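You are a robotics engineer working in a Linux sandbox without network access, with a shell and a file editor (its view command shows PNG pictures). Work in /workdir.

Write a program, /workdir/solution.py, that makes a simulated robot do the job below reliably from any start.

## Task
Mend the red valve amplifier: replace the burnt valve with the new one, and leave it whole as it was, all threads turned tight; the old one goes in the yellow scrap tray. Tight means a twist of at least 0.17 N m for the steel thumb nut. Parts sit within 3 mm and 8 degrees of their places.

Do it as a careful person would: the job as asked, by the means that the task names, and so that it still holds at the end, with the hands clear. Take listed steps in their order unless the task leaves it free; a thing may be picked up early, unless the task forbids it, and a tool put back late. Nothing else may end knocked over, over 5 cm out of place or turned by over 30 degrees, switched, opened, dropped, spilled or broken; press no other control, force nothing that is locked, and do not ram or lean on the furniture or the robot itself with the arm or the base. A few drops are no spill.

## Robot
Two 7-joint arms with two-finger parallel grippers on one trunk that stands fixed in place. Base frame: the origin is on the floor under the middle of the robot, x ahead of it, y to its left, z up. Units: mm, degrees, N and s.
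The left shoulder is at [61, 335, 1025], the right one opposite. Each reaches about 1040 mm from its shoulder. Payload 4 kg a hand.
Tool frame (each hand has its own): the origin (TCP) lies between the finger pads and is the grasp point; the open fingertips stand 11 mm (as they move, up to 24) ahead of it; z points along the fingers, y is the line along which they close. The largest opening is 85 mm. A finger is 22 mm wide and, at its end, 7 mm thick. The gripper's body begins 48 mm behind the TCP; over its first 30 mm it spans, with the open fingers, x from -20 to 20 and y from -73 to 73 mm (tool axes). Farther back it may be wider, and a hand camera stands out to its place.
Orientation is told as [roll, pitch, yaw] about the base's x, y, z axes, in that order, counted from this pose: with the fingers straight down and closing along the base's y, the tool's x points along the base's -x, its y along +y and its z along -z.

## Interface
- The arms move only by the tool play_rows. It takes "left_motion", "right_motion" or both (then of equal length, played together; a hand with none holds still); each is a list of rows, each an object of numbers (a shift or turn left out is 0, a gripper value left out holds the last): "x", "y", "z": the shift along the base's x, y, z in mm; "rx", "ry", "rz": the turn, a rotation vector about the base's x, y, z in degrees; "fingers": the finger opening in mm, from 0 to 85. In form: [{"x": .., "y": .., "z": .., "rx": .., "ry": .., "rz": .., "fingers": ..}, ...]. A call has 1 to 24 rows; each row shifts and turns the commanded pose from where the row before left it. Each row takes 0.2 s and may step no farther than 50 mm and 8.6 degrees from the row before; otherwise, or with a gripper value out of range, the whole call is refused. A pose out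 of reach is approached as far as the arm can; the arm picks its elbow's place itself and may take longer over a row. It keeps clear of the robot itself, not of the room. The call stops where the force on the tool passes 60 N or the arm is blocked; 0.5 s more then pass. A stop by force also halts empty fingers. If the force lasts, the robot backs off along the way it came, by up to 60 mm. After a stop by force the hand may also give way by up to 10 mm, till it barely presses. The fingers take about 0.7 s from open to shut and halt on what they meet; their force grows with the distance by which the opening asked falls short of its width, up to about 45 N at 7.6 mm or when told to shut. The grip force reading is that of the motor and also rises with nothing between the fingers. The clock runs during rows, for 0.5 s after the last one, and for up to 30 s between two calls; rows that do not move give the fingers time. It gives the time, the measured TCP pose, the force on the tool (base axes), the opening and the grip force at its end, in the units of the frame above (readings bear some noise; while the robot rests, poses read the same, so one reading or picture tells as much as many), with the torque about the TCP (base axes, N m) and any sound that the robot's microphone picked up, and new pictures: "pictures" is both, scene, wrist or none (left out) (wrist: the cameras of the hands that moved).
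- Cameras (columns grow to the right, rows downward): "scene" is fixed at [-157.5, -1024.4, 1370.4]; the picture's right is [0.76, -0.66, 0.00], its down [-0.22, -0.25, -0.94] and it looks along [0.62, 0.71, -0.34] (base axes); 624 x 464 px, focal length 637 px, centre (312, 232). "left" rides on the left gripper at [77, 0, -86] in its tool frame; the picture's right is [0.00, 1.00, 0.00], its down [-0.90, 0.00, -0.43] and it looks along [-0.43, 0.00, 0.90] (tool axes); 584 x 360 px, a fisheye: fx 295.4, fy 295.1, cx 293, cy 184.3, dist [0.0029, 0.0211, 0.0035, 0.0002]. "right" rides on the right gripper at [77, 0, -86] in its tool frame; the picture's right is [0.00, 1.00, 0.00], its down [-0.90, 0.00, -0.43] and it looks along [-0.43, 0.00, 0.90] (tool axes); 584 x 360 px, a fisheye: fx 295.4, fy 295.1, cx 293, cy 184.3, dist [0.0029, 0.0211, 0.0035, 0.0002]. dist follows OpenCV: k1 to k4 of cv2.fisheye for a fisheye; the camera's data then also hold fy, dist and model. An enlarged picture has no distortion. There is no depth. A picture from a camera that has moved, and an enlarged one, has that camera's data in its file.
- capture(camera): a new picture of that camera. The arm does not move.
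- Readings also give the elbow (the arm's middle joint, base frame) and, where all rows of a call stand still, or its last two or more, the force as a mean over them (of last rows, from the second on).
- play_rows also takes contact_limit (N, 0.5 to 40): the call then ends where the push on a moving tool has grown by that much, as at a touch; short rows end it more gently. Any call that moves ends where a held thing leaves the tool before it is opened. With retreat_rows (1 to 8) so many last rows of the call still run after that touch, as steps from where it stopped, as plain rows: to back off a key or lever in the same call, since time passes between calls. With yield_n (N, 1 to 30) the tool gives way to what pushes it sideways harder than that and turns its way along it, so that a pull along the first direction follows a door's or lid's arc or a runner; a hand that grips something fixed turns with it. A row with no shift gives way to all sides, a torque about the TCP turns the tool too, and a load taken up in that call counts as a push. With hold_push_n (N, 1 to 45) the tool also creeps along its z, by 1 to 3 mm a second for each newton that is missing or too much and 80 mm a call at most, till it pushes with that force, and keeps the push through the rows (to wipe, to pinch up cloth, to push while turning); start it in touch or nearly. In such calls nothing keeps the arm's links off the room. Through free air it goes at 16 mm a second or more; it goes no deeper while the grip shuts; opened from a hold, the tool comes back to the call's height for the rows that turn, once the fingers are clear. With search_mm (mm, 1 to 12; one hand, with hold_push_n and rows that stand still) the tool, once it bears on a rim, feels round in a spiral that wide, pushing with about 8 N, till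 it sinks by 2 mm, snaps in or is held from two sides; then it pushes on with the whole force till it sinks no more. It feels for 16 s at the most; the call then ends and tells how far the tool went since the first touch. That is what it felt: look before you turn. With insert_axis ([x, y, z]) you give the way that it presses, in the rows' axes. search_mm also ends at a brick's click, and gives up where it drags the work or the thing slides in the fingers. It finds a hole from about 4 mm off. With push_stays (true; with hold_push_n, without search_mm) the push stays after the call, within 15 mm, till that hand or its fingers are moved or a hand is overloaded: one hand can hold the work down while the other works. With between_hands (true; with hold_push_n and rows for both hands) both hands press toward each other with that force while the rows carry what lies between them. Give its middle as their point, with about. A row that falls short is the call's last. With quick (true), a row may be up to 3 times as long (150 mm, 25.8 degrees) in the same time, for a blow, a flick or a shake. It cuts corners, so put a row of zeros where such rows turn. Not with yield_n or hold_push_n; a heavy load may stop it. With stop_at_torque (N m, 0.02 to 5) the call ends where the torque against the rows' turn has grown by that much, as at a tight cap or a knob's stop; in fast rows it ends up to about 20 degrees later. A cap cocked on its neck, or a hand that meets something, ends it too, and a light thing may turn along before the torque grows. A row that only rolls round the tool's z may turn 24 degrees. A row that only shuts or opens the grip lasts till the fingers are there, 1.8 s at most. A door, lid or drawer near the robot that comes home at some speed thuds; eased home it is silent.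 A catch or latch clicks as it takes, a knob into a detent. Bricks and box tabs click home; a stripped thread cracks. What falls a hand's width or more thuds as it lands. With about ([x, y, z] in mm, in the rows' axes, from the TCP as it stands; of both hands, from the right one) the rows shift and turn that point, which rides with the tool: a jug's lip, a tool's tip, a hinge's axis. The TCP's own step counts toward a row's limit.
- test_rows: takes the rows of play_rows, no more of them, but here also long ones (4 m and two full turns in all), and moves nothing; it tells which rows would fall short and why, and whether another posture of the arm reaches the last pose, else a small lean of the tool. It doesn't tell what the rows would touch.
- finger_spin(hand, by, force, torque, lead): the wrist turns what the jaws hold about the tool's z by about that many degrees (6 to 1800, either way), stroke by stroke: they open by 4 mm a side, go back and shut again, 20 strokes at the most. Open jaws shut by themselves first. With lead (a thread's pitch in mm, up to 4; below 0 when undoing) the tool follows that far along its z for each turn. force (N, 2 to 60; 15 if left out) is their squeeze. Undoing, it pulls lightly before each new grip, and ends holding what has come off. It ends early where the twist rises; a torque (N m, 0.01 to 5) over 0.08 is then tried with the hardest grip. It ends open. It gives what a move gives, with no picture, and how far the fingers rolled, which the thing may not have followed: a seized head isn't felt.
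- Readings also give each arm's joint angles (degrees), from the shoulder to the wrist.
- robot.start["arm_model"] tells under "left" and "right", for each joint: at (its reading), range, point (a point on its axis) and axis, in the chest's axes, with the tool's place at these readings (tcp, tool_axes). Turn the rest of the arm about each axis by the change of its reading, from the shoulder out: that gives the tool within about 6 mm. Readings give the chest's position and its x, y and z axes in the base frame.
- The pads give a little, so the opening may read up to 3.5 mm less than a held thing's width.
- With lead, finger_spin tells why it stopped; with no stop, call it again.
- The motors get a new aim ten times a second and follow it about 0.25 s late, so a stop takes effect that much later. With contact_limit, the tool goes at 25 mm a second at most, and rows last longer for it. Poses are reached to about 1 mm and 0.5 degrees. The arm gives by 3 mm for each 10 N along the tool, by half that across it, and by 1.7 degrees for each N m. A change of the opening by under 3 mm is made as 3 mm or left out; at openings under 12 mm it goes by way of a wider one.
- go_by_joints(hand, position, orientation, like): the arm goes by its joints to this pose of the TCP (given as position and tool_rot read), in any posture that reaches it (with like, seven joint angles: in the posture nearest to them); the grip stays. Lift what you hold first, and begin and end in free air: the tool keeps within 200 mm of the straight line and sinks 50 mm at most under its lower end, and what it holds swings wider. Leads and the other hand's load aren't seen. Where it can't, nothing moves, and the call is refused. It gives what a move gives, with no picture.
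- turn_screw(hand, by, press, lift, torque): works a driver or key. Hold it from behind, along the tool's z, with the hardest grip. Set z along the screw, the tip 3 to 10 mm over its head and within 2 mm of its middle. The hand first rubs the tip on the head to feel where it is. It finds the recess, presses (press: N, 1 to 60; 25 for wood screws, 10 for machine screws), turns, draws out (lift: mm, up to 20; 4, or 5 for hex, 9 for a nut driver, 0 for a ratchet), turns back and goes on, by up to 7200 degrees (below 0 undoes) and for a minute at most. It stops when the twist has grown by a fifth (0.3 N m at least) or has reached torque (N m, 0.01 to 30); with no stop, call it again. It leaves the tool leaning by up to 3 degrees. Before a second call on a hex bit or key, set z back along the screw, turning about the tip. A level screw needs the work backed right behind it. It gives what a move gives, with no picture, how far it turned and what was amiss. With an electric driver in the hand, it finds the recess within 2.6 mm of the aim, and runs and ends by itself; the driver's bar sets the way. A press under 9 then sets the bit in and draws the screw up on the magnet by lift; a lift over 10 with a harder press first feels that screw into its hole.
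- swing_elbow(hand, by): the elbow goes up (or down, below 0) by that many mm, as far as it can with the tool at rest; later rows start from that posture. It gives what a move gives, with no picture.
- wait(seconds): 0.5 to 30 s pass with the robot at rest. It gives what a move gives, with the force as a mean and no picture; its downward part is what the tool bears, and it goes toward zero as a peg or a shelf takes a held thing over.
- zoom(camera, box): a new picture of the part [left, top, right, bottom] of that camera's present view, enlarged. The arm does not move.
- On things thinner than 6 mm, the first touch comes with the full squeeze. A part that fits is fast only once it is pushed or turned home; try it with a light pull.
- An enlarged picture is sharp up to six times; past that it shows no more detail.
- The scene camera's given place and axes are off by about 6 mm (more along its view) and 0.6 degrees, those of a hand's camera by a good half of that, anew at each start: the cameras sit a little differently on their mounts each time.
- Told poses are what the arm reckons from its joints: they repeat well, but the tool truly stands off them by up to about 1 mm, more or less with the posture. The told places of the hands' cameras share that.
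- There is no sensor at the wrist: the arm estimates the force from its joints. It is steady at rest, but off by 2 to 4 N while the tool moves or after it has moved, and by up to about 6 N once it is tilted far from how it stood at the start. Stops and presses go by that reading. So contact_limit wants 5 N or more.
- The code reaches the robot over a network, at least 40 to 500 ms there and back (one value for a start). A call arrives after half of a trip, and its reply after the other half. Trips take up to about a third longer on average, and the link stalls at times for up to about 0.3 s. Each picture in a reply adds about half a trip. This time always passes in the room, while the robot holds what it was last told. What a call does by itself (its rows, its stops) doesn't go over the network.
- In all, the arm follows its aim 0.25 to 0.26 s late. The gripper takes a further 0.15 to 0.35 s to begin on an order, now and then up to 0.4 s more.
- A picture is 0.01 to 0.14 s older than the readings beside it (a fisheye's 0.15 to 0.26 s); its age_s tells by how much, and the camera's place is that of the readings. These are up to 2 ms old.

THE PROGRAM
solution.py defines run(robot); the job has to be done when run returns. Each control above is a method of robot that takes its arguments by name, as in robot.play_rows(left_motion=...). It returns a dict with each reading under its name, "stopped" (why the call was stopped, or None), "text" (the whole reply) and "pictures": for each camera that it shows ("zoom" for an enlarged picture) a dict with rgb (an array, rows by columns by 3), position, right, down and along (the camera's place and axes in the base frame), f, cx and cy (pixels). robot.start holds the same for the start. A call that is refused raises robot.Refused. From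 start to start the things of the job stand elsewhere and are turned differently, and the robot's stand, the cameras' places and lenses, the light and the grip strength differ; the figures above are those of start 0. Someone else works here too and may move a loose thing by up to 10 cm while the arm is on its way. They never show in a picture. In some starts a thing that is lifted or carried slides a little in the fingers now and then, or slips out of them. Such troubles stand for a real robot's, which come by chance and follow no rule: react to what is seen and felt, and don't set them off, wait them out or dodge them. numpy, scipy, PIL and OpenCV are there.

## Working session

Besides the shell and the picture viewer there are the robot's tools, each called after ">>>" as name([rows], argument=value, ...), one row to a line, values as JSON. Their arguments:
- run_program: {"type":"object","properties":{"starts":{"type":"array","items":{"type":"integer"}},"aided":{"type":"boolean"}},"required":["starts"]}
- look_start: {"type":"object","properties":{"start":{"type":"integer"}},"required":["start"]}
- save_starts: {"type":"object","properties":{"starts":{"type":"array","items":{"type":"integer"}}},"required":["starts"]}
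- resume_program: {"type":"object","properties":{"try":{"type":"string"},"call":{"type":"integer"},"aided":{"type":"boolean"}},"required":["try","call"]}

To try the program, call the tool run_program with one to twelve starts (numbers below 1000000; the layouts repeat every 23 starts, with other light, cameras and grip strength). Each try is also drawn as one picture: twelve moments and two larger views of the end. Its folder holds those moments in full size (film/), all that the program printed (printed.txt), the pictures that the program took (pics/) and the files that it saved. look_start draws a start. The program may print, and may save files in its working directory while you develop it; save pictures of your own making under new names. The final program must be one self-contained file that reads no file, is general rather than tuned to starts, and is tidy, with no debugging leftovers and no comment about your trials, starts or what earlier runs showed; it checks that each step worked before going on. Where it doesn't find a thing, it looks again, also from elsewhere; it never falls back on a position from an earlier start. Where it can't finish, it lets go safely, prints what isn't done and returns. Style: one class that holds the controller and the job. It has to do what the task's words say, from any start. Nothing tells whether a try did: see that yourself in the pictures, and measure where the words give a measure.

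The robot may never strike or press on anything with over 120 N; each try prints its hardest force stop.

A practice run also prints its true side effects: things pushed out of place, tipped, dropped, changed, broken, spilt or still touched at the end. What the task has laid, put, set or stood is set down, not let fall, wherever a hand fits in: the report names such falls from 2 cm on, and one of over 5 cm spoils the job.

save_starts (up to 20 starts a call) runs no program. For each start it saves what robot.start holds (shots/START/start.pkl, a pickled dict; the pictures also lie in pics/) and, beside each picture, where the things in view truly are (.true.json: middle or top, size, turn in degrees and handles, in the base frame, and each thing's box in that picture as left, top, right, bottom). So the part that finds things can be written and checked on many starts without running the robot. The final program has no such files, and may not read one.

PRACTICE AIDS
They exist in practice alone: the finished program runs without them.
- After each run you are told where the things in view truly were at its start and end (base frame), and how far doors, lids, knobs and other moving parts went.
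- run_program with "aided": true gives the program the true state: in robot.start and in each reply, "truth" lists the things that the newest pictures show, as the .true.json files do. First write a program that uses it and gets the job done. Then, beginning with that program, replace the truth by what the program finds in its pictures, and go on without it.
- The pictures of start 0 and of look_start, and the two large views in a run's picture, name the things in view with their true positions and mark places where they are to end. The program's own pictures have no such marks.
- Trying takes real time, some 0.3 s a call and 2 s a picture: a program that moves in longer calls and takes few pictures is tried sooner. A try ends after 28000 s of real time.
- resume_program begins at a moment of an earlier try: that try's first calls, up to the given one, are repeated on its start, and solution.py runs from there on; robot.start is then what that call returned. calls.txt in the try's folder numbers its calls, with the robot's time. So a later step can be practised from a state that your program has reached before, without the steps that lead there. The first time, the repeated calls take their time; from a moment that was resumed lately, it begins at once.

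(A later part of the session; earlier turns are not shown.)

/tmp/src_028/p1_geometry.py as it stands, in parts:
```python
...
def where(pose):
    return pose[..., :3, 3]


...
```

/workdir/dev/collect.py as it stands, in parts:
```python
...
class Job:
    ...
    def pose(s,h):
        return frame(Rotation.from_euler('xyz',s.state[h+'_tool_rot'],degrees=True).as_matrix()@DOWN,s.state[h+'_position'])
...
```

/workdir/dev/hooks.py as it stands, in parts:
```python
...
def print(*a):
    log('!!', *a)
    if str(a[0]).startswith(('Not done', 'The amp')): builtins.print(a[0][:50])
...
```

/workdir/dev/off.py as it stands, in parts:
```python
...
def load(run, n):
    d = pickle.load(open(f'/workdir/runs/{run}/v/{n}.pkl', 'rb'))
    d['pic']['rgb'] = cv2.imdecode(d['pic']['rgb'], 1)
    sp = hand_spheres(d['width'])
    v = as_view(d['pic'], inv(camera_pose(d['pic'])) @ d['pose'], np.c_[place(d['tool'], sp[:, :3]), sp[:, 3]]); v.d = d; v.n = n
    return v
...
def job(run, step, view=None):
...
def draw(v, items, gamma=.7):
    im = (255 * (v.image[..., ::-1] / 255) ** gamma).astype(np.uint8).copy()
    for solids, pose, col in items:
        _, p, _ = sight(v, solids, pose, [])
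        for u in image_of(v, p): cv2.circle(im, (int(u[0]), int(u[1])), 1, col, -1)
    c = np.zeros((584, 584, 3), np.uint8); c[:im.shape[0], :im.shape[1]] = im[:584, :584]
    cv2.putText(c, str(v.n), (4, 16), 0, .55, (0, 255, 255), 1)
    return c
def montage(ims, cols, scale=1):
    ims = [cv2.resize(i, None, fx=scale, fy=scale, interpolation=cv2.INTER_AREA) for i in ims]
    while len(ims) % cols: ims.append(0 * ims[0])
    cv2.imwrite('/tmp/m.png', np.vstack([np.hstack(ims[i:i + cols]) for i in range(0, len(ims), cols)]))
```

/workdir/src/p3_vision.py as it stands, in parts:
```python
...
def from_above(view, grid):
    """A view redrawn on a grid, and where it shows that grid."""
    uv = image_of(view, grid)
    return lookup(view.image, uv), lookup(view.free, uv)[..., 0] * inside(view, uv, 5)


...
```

```bash
cd /workdir; for k in 76 85 164 167 175 184 185 186 188 189 190 193; do echo "$k: $(grep -c '^!!' runs/034_start$k/log.txt) $(grep '^!!' runs/034_start$k/log.txt | tr '\n' ';' | cut -c1-700)"; done; grep -v 'stop in row\|jump\|^     ' runs/034_start186/log.txt | awk '/== remove_nut/{f=1} f' | cut -c1-200 | head -150
```

```text
76: 3 !! the guard slipped out of the fingers;!! the amplifier seems to have been moved;!! The amplifier is mended.;
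85: 2 !! the fingers met something on their way down to the guard;!! The amplifier is mended.;
164: 7 !! the right thumb nut slipped out of the fingers;!! the right thumb nut is nowhere to be seen;!! the right thumb nut is nowhere to be seen;!! the amplifier seems to have been moved;!! the right thumb nut slipped out of the fingers;!! the right thumb nut slipped out of the fingers;!! The amplifier is mended.;
167: 2 !! the amplifier seems to have been moved;!! The amplifier is mended.;
175: 2 !! the amplifier seems to have been moved;!! The amplifier is mended.;
184: 1 !! The amplifier is mended.;
185: 1 !! The amplifier is mended.;
186: 11 !! the fingers missed the right thumb nut;!! the left thumb nut is nowhere to be seen;!! the left thumb nut is nowhere to be seen;!! the left thumb nut is nowhere to be seen;!! the left thumb nut is nowhere to be seen;!! the left thumb nut is nowhere to be seen;!! the left thumb nut is nowhere to be seen;!! the left thumb nut is nowhere to be seen;!! the left thumb nut is nowhere to be seen;!! the left thumb nut is nowhere to be seen;!! Not done: screw the left thumb nut tight;
188: 1 !! The amplifier is mended.;
189: 1 !! The amplifier is mended.;
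190: 1 !! The amplifier is mended.;
193: 2 !! the amplifier seems to have been moved;!! The amplifier is mended.;
== remove_nut ['right thumb nut'] t 157.9 cpu 17 wall 197
  spot amplifier r25 right views [26, 27] True [0.88] at [653.8  31.4 798.7] err [-0.2  0.4 -0.3] yaw -87.2/-87.0 tilt 0.0/0 cpu 0.2
  check amplifier view 28 [0.86] at [653.8  31.4 798.7] err [-0.2  0.4 -0.3] yaw -87.2/-87.0 tilt 0.0/0
  centre right [-0.2  0.1  0. ] total [-0.2  0.1  0. ] F [-2.8, -0.8, -0.1] at [630.5 -95.9 830.1]
  lift right thumb nut right strokes 33 width 24.8 force 33.9 joints [ -1.  67. -62.  62.  56.  78.  74.] t 368.2
  inspect right thumb nut view 29 [0.95, 0.93, 0.93, 0.95] change [0. 0. 0. 0. 0. 0.] 
  lowered right thumb nut -0.0 [ 599.5 -413.3  749.9] joints [-38.  66. -62.  83.  60.  68.  88.] t 391.9
  release right thumb nut [ 600.1 -413.3  757.9] F [-1.2, 0.7, 1.1]
== remove_nut ['left thumb nut'] t 395.2 cpu 19 wall 507
  spot amplifier r25 left views [30, 31] True [0.92] at [653.3  30.5 798.9] err [-0.7 -0.5 -0.1] yaw -87.3/-87.0 tilt 0.0/0 cpu 0.2
  check amplifier view 32 [0.84] at [653.3  30.5 798.9] err [-0.7 -0.5 -0.1] yaw -87.3/-87.0 tilt 0.0/0
  centre left [0.4 0.2 0. ] total [0.4 0.2 0. ] F [-1.5, -0.8, 0.3] at [618.9 154.9 830.4]
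  lift left thumb nut left strokes 33 width 23.2 force 34.6 joints [17. 49. -1. 72.  1. 59. 35.] t 607.4
  inspect left thumb nut view 33 [0.92, 0.92, 0.93, 0.93] change [0. 0. 0. 0. 0. 0.] 
  lowered left thumb nut -2.3 [459.5  76.7 749.9] joints [ 30.  43.  -4. 101.   5.  36.  23.] t 623.2
  release left thumb nut [459.9  76.3 755.6] F [-2.4, -0.3, 1.1]
    heard thud, thud 624.8
== park ['guard'] t 626.5 cpu 20 wall 775
  spot amplifier r25 left views [34, 35] True [0.97] at [653.7  30.4 798.7] err [-0.3 -0.6 -0.3] yaw -87.3/-87.0 tilt 0.0/0 cpu 0.2
  grasp guard right lean 15 camera top h 54 tool lean 15 cpu 0.2
  check amplifier view 36 [0.96] at [653.7  30.4 798.7] err [-0.3 -0.6 -0.3] yaw -87.3/-87.0 tilt 0.0/0
  lift guard right strokes 0 width 56.0 force 34.1 joints [  5.  66. -62.  56.  45.  71.  42.] t 662.1
  inspect guard view 37 [0.92, 0.94, 0.93, 0.46, 0.05, 0.19, 0.94] change [0. 0. 0. 0. 0. 0.] 
  lowered guard -0.2 [ 704.5 -518.3  749.9] joints [-42.  72. -62.  51.  45.  73.  61.] t 687.5
  release guard [ 704.8 -518.2  799.8] F [-1.3, 0.8, 0.5]
== scrap_valve [] t 691.4 cpu 22 wall 850
  spot scrap tray r25 left views [38, 39] True [0.86] at [851.4 248.6 766.5] err [0.4 0.6 1.5] yaw 88.8/-91.0 tilt 0.0/0 cpu 0.1
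  spot amplifier r25 left views [40, 41] True [0.92] at [653.2  30.1 798.9] err [-0.8 -0.9 -0.1] yaw -87.2/-87.0 tilt 0.0/0 cpu 0.2
  grasp burnt valve left lean 60 camera below h 45 tool lean 60 cpu 0.2
  check amplifier view 42 [0.8] at [653.2  30.1 798.9] err [-0.8 -0.9 -0.1] yaw -87.2/-87.0 tilt 0.0/0
  lift burnt valve left strokes 0 width 30.1 force 34.2 joints [76. 67. 41. 73. 30. 50. 70.] t 733.0
    heard pop 735.3
  inspect burnt valve view 43 [0.85, 0.88, 0.54, 0.47, 0.88] change [0. 0. 0. 0. 0. 0.] 
  check scrap tray view 44 [0.84] at [851.4 248.6 766.5] err [0.4 0.6 1.5] yaw 88.8/-91.0 tilt 0.0/0
  lowered burnt valve -0.7 [877.2 218.7 771. ] joints [ -6.  70.  -4.  43. -26.  51.  68.] t 756.2
  release burnt valve [853.5 248.  770.3] F [-0.6, -0.9, 1.2]
  spot scrap tray r25 left views [45, 46] True [0.85] at [851.4 248.4 766.6] err [0.4 0.4 1.6] yaw 88.8/-91.0 tilt 0.0/0 cpu 0.1
  spot burnt valve r25 left views [47, 48] True [0.9] at [857.1 250.6 770. ] err [ 0.1 -1.4  0. ] yaw -68.4/41.0 tilt 90.4/91 cpu 0.1
== fit_valve [] t 777.0 cpu 24 wall 938
  spot amplifier r25 right views [49, 50] True [0.98] at [653.9  31.6 798.3] err [-0.1  0.6 -0.7] yaw -87.1/-87.0 tilt 0.0/0 cpu 0.2
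  spot valve holder r90 right views [51, 52] True [0.99] at [ 646.7 -279.6  762.2] err [0.7 0.4 0.2] yaw 69.9/-110.0 tilt 0.0/0 cpu 0.1
  spot new valve r25 right views [51, 52] True [0.18, 0.86] at [ 730.1 -262.6  765.5] err [ 0.1  0.4 -0.5] yaw -100.7/-10.0 tilt 90.0/91 cpu 0.1
  grasp new valve right lean 45 camera below h 45 tool lean 45 cpu 0.0
  check new valve view 53 [0.81] at [ 730.1 -262.6  765.5] err [ 0.1  0.4 -0.5] yaw -100.7/-10.0 tilt 90.0/91
  lift new valve right strokes 0 width 29.5 force 33.6 joints [-37.  95. -91.  56.  53.  69.  70.] t 819.6
  inspect new valve view 54 [0.73, 0.74, 0.75, 0.49, 0.75] change [0. 0. 0. 0. 0. 0.] 
  check amplifier view 55 [0.88] at [653.9  31.6 798.3] err [-0.1  0.6 -0.7] yaw -87.1/-87.0 tilt 0.0/0
  lowered new valve 5.7 [627.2 -15.8 796.8] joints [ 15.  61. -57.  94. 103.  78.  59.] t 845.9
    heard snap 850.8
  release new valve [627.9 -16.2 836. ] F [-7.7, -6.4, 19.4]
== fit_guard [] t 854.9 cpu 26 wall 1007
  spot amplifier r25 right views [56, 57] True [0.82] at [654.3  32.  798.2] err [ 0.3  1.  -0.8] yaw -87.1/-87.0 tilt 0.0/0 cpu 0.2
  spot guard r25 right views [58, 59] True [0.9] at [ 705.5 -516.8  793.5] err [ 0.5  0.2 -0.5] yaw -119.6/-120.0 tilt 0.1/0 cpu 0.1
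  grasp guard right lean 15 camera top h 54 tool lean 15 cpu 0.0
  check guard view 60 [0.85] at [ 705.5 -516.8  793.5] err [ 0.5  0.2 -0.5] yaw -119.6/-120.0 tilt 0.1/0
  lift guard right strokes 0 width 56.0 force 33.6 joints [-43.  82. -90.  49.  72.  86.  54.] t 896.9
  inspect guard view 61 [0.93, 0.92, 0.84, 0.29, 0.27, 0.13, 0.93] change [0. 0. 0. 0. 0. 0.] 
  check amplifier view 62 [0.56] at [654.3  32.  798.2] err [ 0.3  1.  -0.8] yaw -87.1/-87.0 tilt 0.0/0
  lowered guard 0.2 [625.3  30.6 795.2] joints [  4.  77. -88.  55.  69.  83.  34.] t 920.7
  release guard [625.6  31.2 845.5] F [0.4, 0.6, -1.1]
  spot guard r25 right views [63, 64] True [0.95, 0.91, 0.92, 0.49] at [626.   31.5 839.3] err [ 1.   0.5 -0.7] yaw -87.3/-87.0 tilt 0.0/0 cpu 0.3
== fit_nut ['right thumb nut'] t 934.2 cpu 28 wall 1069
  spot amplifier r25 right views [65, 66] True [0.82] at [653.7  31.6 798.5] err [-0.3  0.6 -0.5] yaw -87.2/-87.0 tilt 0.0/0 cpu 0.2
  spot right thumb nut r25 right views [67, 68] True [0.91] at [ 600.7 -413.9  757.9] err [ 0.7  0.1 -0.1] yaw -59.1/-13.0 tilt 0.1/0 cpu 0.1
  grasp right thumb nut right lean 0 camera below h 10 tool lean 0 cpu 0.0
  check right thumb nut view 69 [0.85] at [ 600.7 -413.9  757.9] err [ 0.7  0.1 -0.1] yaw -59.1/-13.0 tilt 0.1/0
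!! the fingers missed the right thumb nut
  spot amplifier r25 right views [70, 71] True [0.81] at [653.8  31.5 798.6] err [-0.2  0.5 -0.4] yaw -87.2/-87.0 tilt 0.0/0 cpu 0.2
  spot right thumb nut r25 right views [72, 73] False [0.13, 0.13, 0.12, 0.11] at [ 600.7 -413.9  757.9] err [-55.3  72.1  -0.1] yaw -59.1/-17.0 tilt 0.1/0 cpu 3.4
  spot right thumb nut r130 right views [74, 75] True [0.93, 0.92, 0.55, 0.54] at [ 655.3 -484.4  757.8] err [-0.7  1.6 -0.2] yaw 0.3/-17.0 tilt 0.0/0 cpu 10.0
  spot right thumb nut r25 right views [76, 77] True [0.91] at [ 655.9 -485.4  757.7] err [-0.1  0.6 -0.3] yaw -1.9/-17.0 tilt 0.0/0 cpu 0.1
  grasp right thumb nut right lean 0 camera below h 10 tool lean 0 cpu 0.0
  check right thumb nut view 78 [0.92] at [ 655.9 -485.4  757.7] err [-0.1  0.6 -0.3] yaw -1.9/-17.0 tilt 0.0/0
  lift right thumb nut right strokes 33 width 23.9 force 33.8 joints [ -10.   57.   10.   67.  -10.   58. -101.] t 1050.0
  inspect right thumb nut view 79 [0.89, 0.88, 0.86, 0.89] change [0. 0. 0. 0. 0. 0.] 
  check amplifier view 80 [0.8] at [653.8  31.5 798.6] err [-0.2  0.5 -0.4] yaw -87.2/-87.0 tilt 0.0/0
  lowered right thumb nut -0.1 [631.1 -95.8 803.6] joints [  7.  58. -37.  62.  33.  69.  51.] t 1078.5
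  catches True [631.1 -95.3 803. ] [-0.2, 3.8, 1.0]
  centre right [-0.2 -0.3  0. ] total [-0.3 -0.3  0. ] F [-0.7, -0.5, 1.7] at [631.  -96.  829.5]
  tighten S1 S1 z 829.5
  tight at [631.1 -95.8 806.6] err [ 0.1  0.2 -0.4] yaw -87.2/151.0 tilt 0.0/0
== fit_nut ['left thumb nut'] t 1295.9 cpu 44 wall 1382
  spot amplifier r25 left views [82, 83] True [0.82] at [654.1  30.9 798.6] err [ 0.1 -0.1 -0.4] yaw -87.4/-87.0 tilt 0.0/0 cpu 0.2
  spot left thumb nut r25 left views [84, 85] False [0.33, 0.33, 0.31, 0.24] at [459.9  76.3 755.6] err [-171.1  172.3  -51.4] yaw 120.2/151.0 tilt 0.6/0 cpu 3.7
  spot left thumb nut r130 left views [86, 87] False [0.42, 0.4, 0.4, 0.36] at [459.9  76.3 755.6] err [-171.1  172.3  -51.4] yaw 120.2/151.0 tilt 0.6/0 cpu 7.8
  spot left thumb nut r130 left views [88, 89] False [0.56, 0.43, 0.43, 0.42] at [459.9  76.3 755.6] err [-171.1  172.3  -51.4] yaw 120.2/151.0 tilt 0.6/0 cpu 10.8
  spot left thumb nut r130 right views [90, 91] False [0.45, 0.45, 0.44, 0.36] at [459.9  76.3 755.6] err [-171.1  172.3  -51.4] yaw 120.2/151.0 tilt 0.6/0 cpu 8.2
  spot left thumb nut r130 left views [92, 93] False [0.44, 0.43, 0.39, 0.37] at [459.9  76.3 755.6] err [-171.1  172.3  -51.4] yaw 120.2/151.0 tilt 0.6/0 cpu 7.8
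  spot left thumb nut r130 right views [94, 95] False [0.36, 0.32, 0.3, 0.29] at [459.9  76.3 755.6] err [-171.1  172.3  -51.4] yaw 120.2/151.0 tilt 0.6/0 cpu 8.9
  spot left thumb nut r130 left views [96, 97] False [0.78, 0.71, 0.67, 0.67] at [459.9  76.3 755.6] err [-171.1  172.3  -51.4] yaw 120.2/151.0 tilt 0.6/0 cpu 14.0
  spot left thumb nut r130 right views [98, 99] False [0.35, 0.33, 0.32, 0.28] at [459.9  76.3 755.6] err [-171.1  172.3  -51.4] yaw 120.2/151.0 tilt 0.6/0 cpu 4.8
  spot left thumb nut r130 left views [100, 101] False [0.51, 0.47, 0.43, 0.43] at [459.9  76.3 755.6] err [-171.1  172.3  -51.4] yaw 120.2/151.0 tilt 0.6/0 cpu 17.6
  spot left thumb nut r130 left views [102, 103] False [0.41, 0.36, 0.36, 0.35] at [459.9  76.3 755.6] err [-171.1  172.3  -51.4] yaw 120.2/151.0 tilt 0.6/0 cpu 5.7
  spot left thumb nut r130 right views [104, 105] False [0.35, 0.34, 0.33, 0.32] at [459.9  76.3 755.6] err [-171.1  172.3  -51.4] yaw 120.2/151.0 tilt 0.6/0 cpu 4.2
  spot left thumb nut r130 right views [106, 107] True [0.61, 0.61, 0.54, 0.53] at [747.4 -36.  807.5] err [116.4  60.    0.5] yaw -178.3/151.0 tilt 90.0/0 cpu 9.8
  spot left thumb nut r25 left views [108, 109] False [0.29, 0.28, 0.19, 0.16] at [747.4 -36.  807.5] err [116.4  60.    0.5] yaw -178.3/151.0 tilt 90.0/0 cpu 1.9
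  spot left thumb nut r130 left views [110, 111] True [0.67, 0.64, 0.63, 0.6] at [785.8 288.6 767.6] err [154.8 384.6 -39.4] yaw -1.7/151.0 tilt 90.0/0 cpu 15.3
  spot left thumb nut r25 left views [112, 113] False [0.56, 0.55, 0.54, 0.52] at [785.8 288.6 767.6] err [154.8 384.6 -39.4] yaw -1.7/151.0 tilt 90.0/0 cpu 7.2
  spot left thumb nut r130 left views [114, 115] False [0.4, 0.36, 0.32, 0.32] at [459.9  76.3 755.6] err [-171.1  172.3  -51.4] yaw 120.2/151.0 tilt 0.6/0 cpu 6.0
  spot left thumb nut r130 right views [116, 117] False [0.33, 0.32, 0.27, 0.27] at [459.9  76.3 755.6] err [-171.1  172.3  -51.4] yaw 120.2/151.0 tilt 0.6/0 cpu 4.6
  spot left thumb nut r130 left views [118, 119] False [0.32, 0.32, 0.25, 0.25] at [459.9  76.3 755.6] err [-171.1  172.3  -51.4] yaw 120.2/151.0 tilt 0.6/0 cpu 4.6
  spot left thumb nut r130 right views [120, 121] False [0.4, 0.38, 0.37, 0.37] at [459.9  76.3 755.6] err [-171.1  172.3  -51.4] yaw 120.2/151.0 tilt 0.6/0 cpu 5.2
  spot left thumb nut r130 right views [122, 123] False [0.2, 0.19, 0.19, 0.19] at [459.9  76.3 755.6] err [-171.1  172.3  -51.4] yaw 120.2/151.0 tilt 0.6/0 cpu 4.3
  spot left thumb nut r130 right views [124, 125] False [0.23, 0.23, 0.21, 0.2] at [459.9  76.3 755.6] err [-171.1  172.3  -51.4] yaw 120.2/151.0 tilt 0.6/0 cpu 4.4
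!! the left thumb nut is nowhere to be seen
  spot amplifier r25 left views [126, 127] True [0.79] at [653.9  31.  798.5] err [-0.1  0.  -0.5] yaw -87.3/-87.0 tilt 0.0/0 cpu 0.2
  spot left thumb nut r25 left views [128, 129] False [0.33, 0.33, 0.33, 0.31] at [459.9  76.3 755.6] err [-171.1  172.3  -51.4] yaw 120.2/151.0 tilt 0.6/0 cpu 4.1
  spot left thumb nut r130 left views [130, 131] False [0.49, 0.42, 0.41, 0.41] at [459.9  76.3 755.6] err [-171.1  172.3  -51.4] yaw 120.2/151.0 tilt 0.6/0 cpu 7.6
  spot left thumb nut r130 left views [132, 133] False [0.49, 0.48, 0.46, 0.45] at [459.9  76.3 755.6] err [-171.1  172.3  -51.4] yaw 120.2/151.0 tilt 0.6/0 cpu 9.8
  spot left thumb nut r130 right views [134, 135] True [0.55, 0.46, 0.45, 0.34] at [592.2 -45.6 805.8] err [-38.8  50.4  -1.2] yaw 1.5/151.0 tilt 50.0/0 cpu 8.5
  spot left thumb nut r25 left views [136, 137] False [0.6, 0.56, 0.55, 0.54] at [592.2 -45.6 805.8] err [-38.8  50.4  -1.2] yaw 1.5/151.0 tilt 50.0/0 cpu 6.5
  spot left thumb nut r130 left views [138, 139] False [0.49, 0.44, 0.4, 0.36] at [459.9  76.3 755.6] err [-171.1  172.3  -51.4] yaw 120.2/151.0 tilt 0.6/0 cpu 8.3
  spot left thumb nut r130 right views [140, 141] False [0.36, 0.33, 0.32, 0.32] at [459.9  76.3 755.6] err [-171.1  172.3  -51.4] yaw 120.2/151.0 tilt 0.6/0 cpu 9.0
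  spot left thumb nut r130 left views [142, 143] False [0.76, 0.73, 0.7, 0.66] at [459.9  76.3 755.6] err [-171.1  172.3  -51.4] yaw 120.2/151.0 tilt 0.6/0 cpu 14.0
  spot left thumb nut r130 right views [144, 145] False [0.32, 0.31, 0.3, 0.3] at [459.9  76.3 755.6] err [-171.1  172.3  -51.4] yaw 120.2/151.0 tilt 0.6/0 cpu 4.9
  spot left thumb nut r130 left views [146, 147] False [0.48, 0.46, 0.45, 0.43] at [459.9  76.3 755.6] err [-171.1  172.3  -51.4] yaw 120.2/151.0 tilt 0.6/0 cpu 18.7
  spot left thumb nut r130 left views [148, 149] False [0.44, 0.44, 0.41, 0.4] at [459.9  76.3 755.6] err [-171.1  172.3  -51.4] yaw 120.2/151.0 tilt 0.6/0 cpu 6.2
  spot left thumb nut r130 right views [150, 151] False [0.34, 0.33, 0.32, 0.32] at [459.9  76.3 755.6] err [-171.1  172.3  -51.4] yaw 120.2/151.0 tilt 0.6/0 cpu 4.4
  spot left thumb nut r130 right views [152, 153] False [0.49, 0.46, 0.45, 0.4] at [459.9  76.3 755.6] err [-171.1  172.3  -51.4] yaw 120.2/151.0 tilt 0.6/0 cpu 9.5
  spot left thumb nut r130 left views [154, 155] True [0.65, 0.65, 0.61, 0.56] at [785.7 288.8 767.6] err [154.7 384.8 -39.4] yaw -2.4/151.0 tilt 90.0/0 cpu 15.1
  spot left thumb nut r25 left views [156, 157] False [0.57, 0.56, 0.55, 0.53] at [785.7 288.8 767.6] err [154.7 384.8 -39.4] yaw -2.4/151.0 tilt 90.0/0 cpu 7.2
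  spot left thumb nut r130 left views [158, 159] False [0.39, 0.38, 0.35, 0.34] at [459.9  76.3 755.6] err [-171.1  172.3  -51.4] yaw 120.2/151.0 tilt 0.6/0 cpu 6.4
  spot left thumb nut r130 right views [160, 161] False [0.33, 0.33, 0.29, 0.29] at [459.9  76.3 755.6] err [-171.1  172.3  -51.4] yaw 120.2/151.0 tilt 0.6/0 cpu 4.6
  spot left thumb nut r130 left views [162, 163] False [0.29, 0.29, 0.27, 0.25] at [459.9  76.3 755.6] err [-171.1  172.3  -51.4] yaw 120.2/151.0 tilt 0.6/0 cpu 4.6
  spot left thumb nut r130 right views [164, 165] False [0.34, 0.32, 0.32, 0.3] at [459.9  76.3 755.6] err [-171.1  172.3  -51.4] yaw 120.2/151.0 tilt 0.6/0 cpu 4.3
  spot left thumb nut r130 right views [166, 167] False [0.22, 0.2, 0.2, 0.19] at [459.9  76.3 755.6] err [-171.1  172.3  -51.4] yaw 120.2/151.0 tilt 0.6/0 cpu 4.4
  spot left thumb nut r130 right views [168, 169] False [0.23, 0.22, 0.19, 0.19] at [459.9  76.3 755.6] err [-171.1  172.3  -51.4] yaw 120.2/151.0 tilt 0.6/0 cpu 4.4
!! the left thumb nut is nowhere to be seen
  spot amplifier r25 left views [170, 171] True [0.81] at [653.5  30.9 798.8] err [-0.5 -0.1 -0.2] yaw -87.3/-87.0 tilt 0.0/0 cpu 0.2
  spot left thumb nut r25 left views [172, 173] False [0.36, 0.35, 0.35, 0.32] at [459.9  76.3 755.6] err [-171.1  172.3  -51.4] yaw 120.2/151.0 tilt 0.6/0 cpu 5.0
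  spot left thumb nut r130 left views [174, 175] False [0.47, 0.45, 0.43, 0.41] at [459.9  76.3 755.6] err [-171.1  172.3  -51.4] yaw 120.2/151.0 tilt 0.6/0 cpu 8.4
  spot left thumb nut r130 left views [176, 177] False [0.54, 0.46, 0.46, 0.46] at [459.9  76.3 755.6] err [-171.1  172.3  -51.4] yaw 120.2/151.0 tilt 0.6/0 cpu 10.1
  spot left thumb nut r130 right views [178, 179] False [0.45, 0.36, 0.34, 0.31] at [459.9  76.3 755.6] err [-171.1  172.3  -51.4] yaw 120.2/151.0 tilt 0.6/0 cpu 8.0
  spot left thumb nut r130 left views [180, 181] False [0.34, 0.34, 0.34, 0.34] at [459.9  76.3 755.6] err [-171.1  172.3  -51.4] yaw 120.2/151.0 tilt 0.6/0 cpu 7.1
  spot left thumb nut r130 right views [182, 183] False [0.34, 0.31, 0.28, 0.24] at [459.9  76.3 755.6] err [-171.1  172.3  -51.4] yaw 120.2/151.0 tilt 0.6/0 cpu 8.4
  spot left thumb nut r130 left views [184, 185] True [0.77, 0.76, 0.75, 0.75] at [573.3 181.1 807.8] err [-57.7 277.1   0.8] yaw 4.1/151.0 tilt 90.0/0 cpu 13.6
  spot left thumb nut r25 left views [186, 187] False [0.52, 0.5, 0.48, 0.47] at [573.3 181.1 807.8] err [-57.7 277.1   0.8] yaw 4.1/151.0 tilt 90.0/0 cpu 8.2
  spot left thumb nut r130 right views [188, 189] False [0.31, 0.3, 0.3, 0.3] at [459.9  76.3 755.6] err [-171.1  172.3  -51.4] yaw 120.2/151.0 tilt 0.6/0 cpu 4.8
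  spot left thumb nut r130 left views [190, 191] False [0.49, 0.48, 0.47, 0.47] at [459.9  76.3 755.6] err [-171.1  172.3  -51.4] yaw 120.2/151.0 tilt 0.6/0 cpu 17.6
  spot left thumb nut r130 left views [192, 193] False [0.38, 0.36, 0.34, 0.34] at [459.9  76.3 755.6] err [-171.1  172.3  -51.4] yaw 120.2/151.0 tilt 0.6/0 cpu 5.8
  spot left thumb nut r130 right views [194, 195] False [0.34, 0.28, 0.26, 0.24] at [459.9  76.3 755.6] err [-171.1  172.3  -51.4] yaw 120.2/151.0 tilt 0.6/0 cpu 4.4
  spot left thumb nut r130 right views [196, 197] False [0.49, 0.47, 0.47, 0.41] at [459.9  76.3 755.6] err [-171.1  172.3  -51.4] yaw 120.2/151.0 tilt 0.6/0 cpu 9.6
  spot left thumb nut r130 left views [198, 199] True [0.66, 0.63, 0.61, 0.61] at [785.8 288.4 767.6] err [154.8 384.4 -39.4] yaw -2.4/151.0 tilt 90.0/0 cpu 17.8
  spot left thumb nut r25 left views [200, 201] False [0.59, 0.58, 0.57, 0.56] at [785.8 288.4 767.6] err [154.8 384.4 -39.4] yaw -2.4/151.0 tilt 90.0/0 cpu 7.3
  spot left thumb nut r130 left views [202, 203] False [0.39, 0.37, 0.36, 0.34] at [459.9  76.3 755.6] err [-171.1  172.3  -51.4] yaw 120.2/151.0 tilt 0.6/0 cpu 6.6
  spot left thumb nut r130 right views [204, 205] False [0.29, 0.29, 0.23, 0.23] at [459.9  76.3 755.6] err [-171.1  172.3  -51.4] yaw 120.2/151.0 tilt 0.6/0 cpu 4.2
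  spot left thumb nut r130 left views [206, 207] False [0.31, 0.29, 0.28, 0.26] at [459.9  76.3 755.6] err [-171.1  172.3  -51.4] yaw 120.2/151.0 tilt 0.6/0 cpu 4.6
  spot left thumb nut r130 right views [208, 209] False [0.45, 0.45, 0.45, 0.41] at [459.9  76.3 755.6] err [-171.1  172.3  -51.4] yaw 120.2/151.0 tilt 0.6/0 cpu 6.4
  spot left thumb nut r130 right views [210, 211] False [0.23, 0.18, 0.17, 0.17] at [459.9  76.3 755.6] err [-171.1  172.3  -51.4] yaw 120.2/151.0 tilt 0.6/0 cpu 4.4
  spot left thumb nut r130 right views [212, 213] False [0.25, 0.23, 0.23, 0.22] at [459.9  76.3 755.6] err [-171.1  172.3  -51.4] yaw 120.2/151.0 tilt 0.6/0 cpu 4.6
```

```bash
cd /workdir && cat > dev/maps.py <<'EOF'
exec(open('/workdir/dev/off.py').read())
import re
def whole(R):
    out=[]
    for n in range(60):
        if not os.path.exists(f'/workdir/runs/{R}/v/{n}.pkl'): break
        v=load(R,n)
        if v.lens.get('dist') is not None: out.append(v)
        elif out and n>out[-1].n+8: break
    return out
def top(j,vs):
    g=j.ground; acc=np.zeros(g.shape); cnt=np.zeros(g.shape[:2])
    for v in vs:
        p,s=from_above(v,g); s=(s>.9)&(norm(g-where(v.pose),axis=2)<2*(v.pose[2,3]-j.table)); acc+=p*s[...,None]; cnt+=s
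    im=(acc/np.maximum(cnt,1)[...,None]).astype(np.uint8)[...,::-1].copy()
    im=cv2.resize(im,None,fx=2,fy=2)
    m=cv2.resize((j.margins>0).astype(np.uint8),None,fx=2,fy=2,interpolation=0)
    cv2.drawContours(im,cv2.findContours(m,cv2.RETR_LIST,1)[0],-1,(0,255,0),1)
    return np.rot90(im[::-1],1).copy()
if __name__=='__main__':
    R=sys.argv[1]; vs=whole(R); j=job(R,1)
    ims=[cv2.resize(top(j,vs),(584,584))]+[draw(v,[],1) for v in vs]
    montage(ims,3,.9)
EOF
python dev/maps.py 034_start186
```

```text
(no output)
```

View /tmp/m.png

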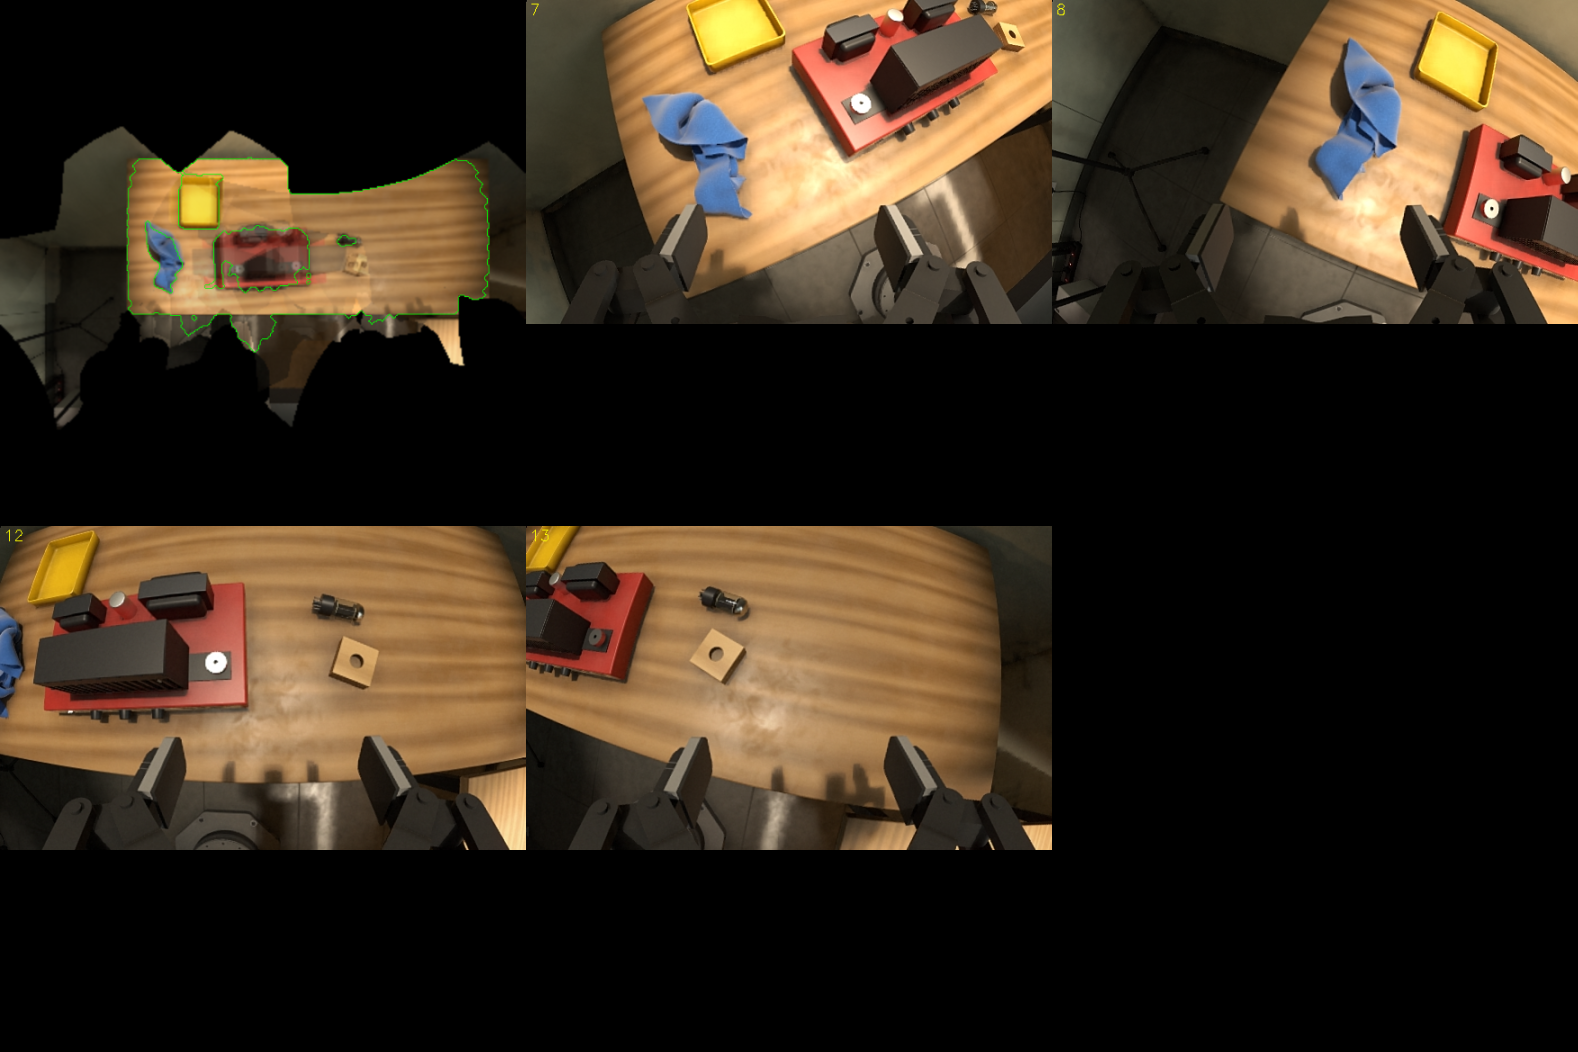

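```bash
cd /workdir && grep -n -B8 -A3 'release left thumb nut' runs/034_start186/log.txt | cut -c1-200; cat runs/0[23]*/log.txt | grep '^  lowered' | awk '{k=$2" "$3; if($2=="guard"){k="guard";v=$3} else if($4=="nut"){k="nut";v=$5} else v=$4; print k, v}' | python -c "
import sys,collections,numpy as np
D=collections.defaultdict(list)
for l in sys.stdin:
    *k,v=l.split(); D[' '.join(k)].append(float(v))
for k,v in D.items(): print(k,len(v),np.sort(v)[:12],np.median(v))"; echo; grep -v 'jump\|^     ' runs/034_start164/log.txt | awk '/== remove_nut/{f=1} f' | cut -c1-190 | head -64
```

```text
31-  centre left [0.4 0.2 0. ] total [0.4 0.2 0. ] F [-1.5, -0.8, 0.3] at [618.9 154.9 830.4]
32-  lift left thumb nut left strokes 33 width 23.2 force 34.6 joints [17. 49. -1. 72.  1. 59. 35.] t 607.4
33-  inspect left thumb nut view 33 [0.92, 0.92, 0.93, 0.93] change [0. 0. 0. 0. 0. 0.] 
34-     was at [459.7  76.5 807.9] err [-0.3 -0.5 -0.1] yaw 120.1/-36.0 tilt 0.2/0 
35-     now at [459.7  76.5 807.9] err [-0.3 -0.5 -0.1] yaw 120.1/-36.0 tilt 0.2/0
36-    stop in row 10 (left hand): touch [459.4  76.7 773.2] [-2.1, -0.3, 0.7] 621.6
37-    stop in row 4 (left hand): touch [459.7  76.3 773.6] [-2.4, -0.3, 1.1] 623.2
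38-  lowered left thumb nut -2.3 [459.5  76.7 749.9] joints [ 30.  43.  -4. 101.   5.  36.  23.] t 623.2
39:  release left thumb nut [459.9  76.3 755.6] F [-2.4, -0.3, 1.1]
40-    heard thud, thud 624.8
41-== park ['guard'] t 626.5 cpu 20 wall 775
42-  spot amplifier r25 left views [34, 35] True [0.97] at [653.7  30.4 798.7] err [-0.3 -0.6 -0.3] yaw -87.3/-87.0 tilt 0.0/0 cpu 0.2
nut 319 [-4.4 -3.3 -2.8 -2.7 -2.7 -2.5 -2.3 -2.3 -2.1 -2.1 -2.  -1.9] -0.3
guard 149 [-3.8 -2.4 -2.4 -2.1 -1.8 -1.8 -1.8 -1.7 -1.5 -1.5 -1.4 -1.4] -0.2
burnt valve 76 [-2.9 -2.6 -2.5 -2.5 -2.5 -2.5 -2.4 -2.4 -2.3 -2.2 -2.2 -2.2] -1.35
valve holder 35 [-1.  -1.  -0.9 -0.7 -0.6 -0.5 -0.4 -0.4 -0.3 -0.3 -0.2 -0.2] -0.1
new valve 87 [-1.   1.   3.5  3.6  4.1  4.3  4.5  4.5  4.7  4.7  4.9  5. ] 6.0

== remove_nut ['right thumb nut'] t 165.4 cpu 18 wall 190
  spot amplifier r25 right views [26, 27] True [0.87] at [626.7  31.1 798.9] err [-0.3  0.1 -0.1] yaw -105.0/-105.0 tilt 0.0/0 cpu 0.2
  check amplifier view 28 [0.82] at [626.7  31.1 798.9] err [-0.3  0.1 -0.1] yaw -105.0/-105.0 tilt 0.0/0
  centre right [ 0.1 -0.5  0. ] total [ 0.1 -0.5  0. ] F [0.5, -0.5, 2.3] at [566.3 -84.  830. ]
  lift right thumb nut right strokes 33 width 23.2 force 44.5 joints [ -4.  65. -68.  77.  61.  77.  44.] t 363.5
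    stop in row 7 (right hand): the held thing left the tool [566.4 -84.2 854.1] [2.0, -0.6, 0.1] 366.0
!! the right thumb nut slipped out of the fingers
  spot right thumb nut r25 right views [29, 30] False [0.65, 0.61, 0.54, 0.53] at [566.2 -83.7 811.7] err [-1.8  4.3 -2.3] yaw -70.9/-42.0 tilt 0.4/40 cpu 10.9
  spot right thumb nut r130 right views [31, 32] False [0.46, 0.45, 0.44, 0.43] at [566.2 -83.7 811.7] err [-1.8  4.3 -2.3] yaw -70.9/-42.0 tilt 0.4/40 cpu 16.2
  spot right thumb nut r130 right views [33, 34] False [0.4, 0.39, 0.38, 0.38] at [566.2 -83.7 811.7] err [-1.8  4.3 -2.3] yaw -70.9/-42.0 tilt 0.4/40 cpu 12.8
  spot right thumb nut r130 right views [35, 36] True [0.51, 0.51, 0.5, 0.47] at [ 473.1 -263.3  762. ] err [ -94.9 -175.3  -52. ] yaw -179.3/-42.0 tilt 90.0/40 cpu 9.9
  spot right thumb nut r25 right views [37, 38] False [0.56, 0.56, 0.54, 0.54] at [ 473.1 -263.3  762. ] err [ -94.9 -175.3  -52. ] yaw -179.3/-42.0 tilt 90.0/40 cpu 11.3
  spot right thumb nut r130 right views [39, 40] False [0.41, 0.32, 0.31, 0.29] at [566.2 -83.7 811.7] err [-1.8  4.3 -2.3] yaw -70.9/-42.0 tilt 0.4/40 cpu 7.2
  spot right thumb nut r130 left views [41, 42] False [0.32, 0.26, 0.25, 0.25] at [566.2 -83.7 811.7] err [-1.8  4.3 -2.3] yaw -70.9/-42.0 tilt 0.4/40 cpu 7.5
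  spot right thumb nut r130 right views [43, 44] False [0.48, 0.38, 0.32, 0.3] at [566.2 -83.7 811.7] err [-1.8  4.3 -2.3] yaw -70.9/-42.0 tilt 0.4/40 cpu 5.3
  spot right thumb nut r130 left views [45, 46] True [0.6, 0.6, 0.6, 0.6] at [638.1  99.4 894.4] err [  7.1 -60.6  87.4] yaw 163.4/-105.0 tilt 90.0/0 cpu 16.4
  spot right thumb nut r25 right views [47, 48] False [0.45, 0.44, 0.41, 0.41] at [638.1  99.4 894.4] err [  7.1 -60.6  87.4] yaw 163.4/-105.0 tilt 90.0/0 cpu 8.1
  spot right thumb nut r130 right views [49, 50] False [0.48, 0.43, 0.38, 0.36] at [566.2 -83.7 811.7] err [-1.8  4.3 -2.3] yaw -70.9/-42.0 tilt 0.4/40 cpu 6.2
  spot right thumb nut r130 left views [51, 52] True [0.56, 0.55, 0.55, 0.54] at [473.  216.7 762. ] err [-158.    56.7  -45. ] yaw 0.5/-105.0 tilt 90.0/0 cpu 8.0
  spot right thumb nut r25 right views [53, 54] False [0.52, 0.47, 0.46, 0.44] at [473.  216.7 762. ] err [-158.    56.7  -45. ] yaw 0.5/-105.0 tilt 90.0/0 cpu 11.6
  spot right thumb nut r130 right views [55, 56] True [0.65, 0.61, 0.59, 0.58] at [ 710.5 -356.7  762. ] err [ 142.5 -268.7  -52. ] yaw 155.3/-42.0 tilt 90.0/40 cpu 10.1
  spot right thumb nut r25 right views [57, 58] False [0.67, 0.53, 0.52, 0.51] at [ 710.5 -356.7  762. ] err [ 142.5 -268.7  -52. ] yaw 155.3/-42.0 tilt 90.0/40 cpu 5.4
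  spot right thumb nut r130 left views [59, 60] False [0.31, 0.31, 0.31, 0.29] at [566.2 -83.7 811.7] err [-1.8  4.3 -2.3] yaw -70.9/-42.0 tilt 0.4/40 cpu 8.8
  spot right thumb nut r130 left views [61, 62] False [0.28, 0.27, 0.27, 0.25] at [566.2 -83.7 811.7] err [-1.8  4.3 -2.3] yaw -70.9/-42.0 tilt 0.4/40 cpu 7.6
  spot right thumb nut r130 right views [63, 64] False [0.4, 0.38, 0.37, 0.33] at [566.2 -83.7 811.7] err [-1.8  4.3 -2.3] yaw -70.9/-42.0 tilt 0.4/40 cpu 5.5
  spot right thumb nut r130 right views [65, 66] False [0.33, 0.32, 0.29, 0.27] at [566.2 -83.7 811.7] err [-1.8  4.3 -2.3] yaw -70.9/-42.0 tilt 0.4/40 cpu 4.3
!! the right thumb nut is nowhere to be seen
  spot right thumb nut r25 right views [67, 68] False [0.62, 0.61, 0.55, 0.53] at [566.2 -83.7 811.7] err [-1.8  4.3 -2.3] yaw -70.9/-42.0 tilt 0.4/40 cpu 11.4
  spot right thumb nut r130 right views [69, 70] False [0.47, 0.46, 0.46, 0.45] at [566.2 -83.7 811.7] err [-1.8  4.3 -2.3] yaw -70.9/-42.0 tilt 0.4/40 cpu 16.0
  spot right thumb nut r130 right views [71, 72] False [0.5, 0.49, 0.39, 0.38] at [566.2 -83.7 811.7] err [-1.8  4.3 -2.3] yaw -70.9/-42.0 tilt 0.4/40 cpu 14.5
  spot right thumb nut r130 right views [73, 74] True [0.54, 0.52, 0.52, 0.51] at [ 472.9 -363.1  761.9] err [ -95.1 -275.1  -52.1] yaw -179.4/-42.0 tilt 90.0/40 cpu 10.9
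  spot right thumb nut r25 right views [75, 76] False [0.61, 0.61, 0.61, 0.61] at [ 472.9 -363.1  761.9] err [ -95.1 -275.1  -52.1] yaw -179.4/-42.0 tilt 90.0/40 cpu 12.4
  spot right thumb nut r130 right views [77, 78] False [0.29, 0.28, 0.28, 0.26] at [566.2 -83.7 811.7] err [-1.8  4.3 -2.3] yaw -70.9/-42.0 tilt 0.4/40 cpu 7.4
  spot right thumb nut r130 left views [79, 80] False [0.32, 0.29, 0.24, 0.23] at [566.2 -83.7 811.7] err [-1.8  4.3 -2.3] yaw -70.9/-42.0 tilt 0.4/40 cpu 7.6
  spot right thumb nut r130 right views [81, 82] False [0.42, 0.39, 0.31, 0.29] at [566.2 -83.7 811.7] err [-1.8  4.3 -2.3] yaw -70.9/-42.0 tilt 0.4/40 cpu 5.5
  spot right thumb nut r130 left views [83, 84] True [0.57, 0.56, 0.54, 0.53] at [641.6 101.6 894.4] err [ 10.6 -58.4  87.4] yaw -176.8/-105.0 tilt 90.0/0 cpu 17.0
  spot right thumb nut r25 right views [85, 86] False [0.5, 0.5, 0.49, 0.49] at [641.6 101.6 894.4] err [ 10.6 -58.4  87.4] yaw -176.8/-105.0 tilt 90.0/0 cpu 10.4
  spot right thumb nut r130 right views [87, 88] False [0.43, 0.41, 0.4, 0.39] at [566.2 -83.7 811.7] err [-1.8  4.3 -2.3] yaw -70.9/-42.0 tilt 0.4/40 cpu 7.1
  spot right thumb nut r130 left views [89, 90] True [0.51, 0.51, 0.51, 0.5] at [472.7 211.9 761.9] err [-158.3   51.9  -45.1] yaw -179.9/-105.0 tilt 90.0/0 cpu 8.2
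  spot right thumb nut r25 right views [91, 92] False [0.46, 0.45, 0.44, 0.44] at [472.7 211.9 761.9] err [-158.3   51.9  -45.1] yaw -179.9/-105.0 tilt 90.0/0 cpu 12.6
  spot right thumb nut r130 right views [93, 94] True [0.58, 0.55, 0.54, 0.45] at [ 709.5 -359.3  762. ] err [ 141.5 -271.3  -52. ] yaw 155.0/-42.0 tilt 90.0/40 cpu 8.4
  spot right thumb nut r25 right views [95, 96] False [0.56, 0.55, 0.52, 0.52] at [ 709.5 -359.3  762. ] err [ 141.5 -271.3  -52. ] yaw 155.0/-42.0 tilt 90.0/40 cpu 8.2
  spot right thumb nut r130 left views [97, 98] False [0.33, 0.31, 0.31, 0.28] at [566.2 -83.7 811.7] err [-1.8  4.3 -2.3] yaw -70.9/-42.0 tilt 0.4/40 cpu 8.4
  spot right thumb nut r130 left views [99, 100] False [0.3, 0.27, 0.27, 0.26] at [566.2 -83.7 811.7] err [-1.8  4.3 -2.3] yaw -70.9/-42.0 tilt 0.4/40 cpu 7.7
  spot right thumb nut r130 right views [101, 102] False [0.45, 0.44, 0.44, 0.42] at [566.2 -83.7 811.7] err [-1.8  4.3 -2.3] yaw -70.9/-42.0 tilt 0.4/40 cpu 6.9
  spot right thumb nut r130 right views [103, 104] False [0.39, 0.33, 0.28, 0.22] at [566.2 -83.7 811.7] err [-1.8  4.3 -2.3] yaw -70.9/-42.0 tilt 0.4/40 cpu 4.2
!! the right thumb nut is nowhere to be seen
  spot right thumb nut r25 right views [105, 106] False [0.62, 0.6, 0.57, 0.55] at [566.2 -83.7 811.7] err [-1.8  4.3 -2.3] yaw -70.9/-42.0 tilt 0.4/40 cpu 11.7
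  spot right thumb nut r130 right views [107, 108] True [0.51, 0.45, 0.44, 0.44] at [548.1  29.4 808. ] err [-19.9 117.4  -6. ] yaw 165.7/-42.0 tilt 90.0/40 cpu 17.3
  spot right thumb nut r25 right views [109, 110] False [0.55, 0.54, 0.53, 0.52] at [548.1  29.4 808. ] err [-19.9 117.4  -6. ] yaw 165.7/-42.0 tilt 90.0/40 cpu 10.6
  spot right thumb nut r130 right views [111, 112] False [0.5, 0.41, 0.4, 0.4] at [566.2 -83.7 811.7] err [-1.8  4.3 -2.3] yaw -70.9/-42.0 tilt 0.4/40 cpu 15.4
  spot right thumb nut r130 right views [113, 114] True [0.58, 0.52, 0.51, 0.51] at [ 473.1 -377.3  762. ] err [ -94.9 -289.3  -52. ] yaw 1.4/-42.0 tilt 90.0/40 cpu 10.8
  spot right thumb nut r25 right views [115, 116] False [0.58, 0.55, 0.52, 0.52] at [ 473.1 -377.3  762. ] err [ -94.9 -289.3  -52. ] yaw 1.4/-42.0 tilt 90.0/40 cpu 11.9
  spot right thumb nut r130 right views [117, 118] False [0.62, 0.39, 0.34, 0.31] at [566.2 -83.7 811.7] err [-1.8  4.3 -2.3] yaw -70.9/-42.0 tilt 0.4/40 cpu 7.3
  spot right thumb nut r130 left views [119, 120] False [0.4, 0.38, 0.38, 0.34] at [566.2 -83.7 811.7] err [-1.8  4.3 -2.3] yaw -70.9/-42.0 tilt 0.4/40 cpu 7.9
  spot right thumb nut r130 right views [121, 122] True [0.6, 0.53, 0.46, 0.42] at [ 709.9 -356.6  762.1] err [ 141.9 -268.6  -51.9] yaw 153.6/-42.0 tilt 90.0/40 cpu 6.1
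  spot right thumb nut r25 right views [123, 124] True [0.7] at [ 710.9 -354.3  762.1] err [ 142.9 -266.3  -51.9] yaw 151.4/-42.0 tilt 90.0/40 cpu 0.1
== remove_nut ['left thumb nut'] t 1327.8 cpu 481 wall 1667
  spot amplifier r25 left views [125, 126] True [0.91] at [627.3  30.2 798.6] err [ 0.3 -0.8 -0.4] yaw -104.9/-105.0 tilt 0.0/0 cpu 0.2
  check amplifier view 127 [0.82] at [627.3  30.2 798.6] err [ 0.3 -0.8 -0.4] yaw -104.9/-105.0 tilt 0.0/0
  centre left [-0.2  0.5  0. ] total [-0.2  0.5  0. ] F [-1.7, -0.6, -0.5] at [631.5 159.9 829.3]
  lift left thumb nut left strokes 33 width 23.2 force 44.1 joints [ 36.  55.  42.  71. -36.  67.  78.] t 1527.4
  inspect left thumb nut view 128 [0.94, 0.95, 0.95, 0.95] change [0. 0. 0. 0. 0. 0.] 
    stop in row 8 (left hand): touch [537.4 214.3 776.4] [-0.3, 0.5, 1.7] 1543.7
```

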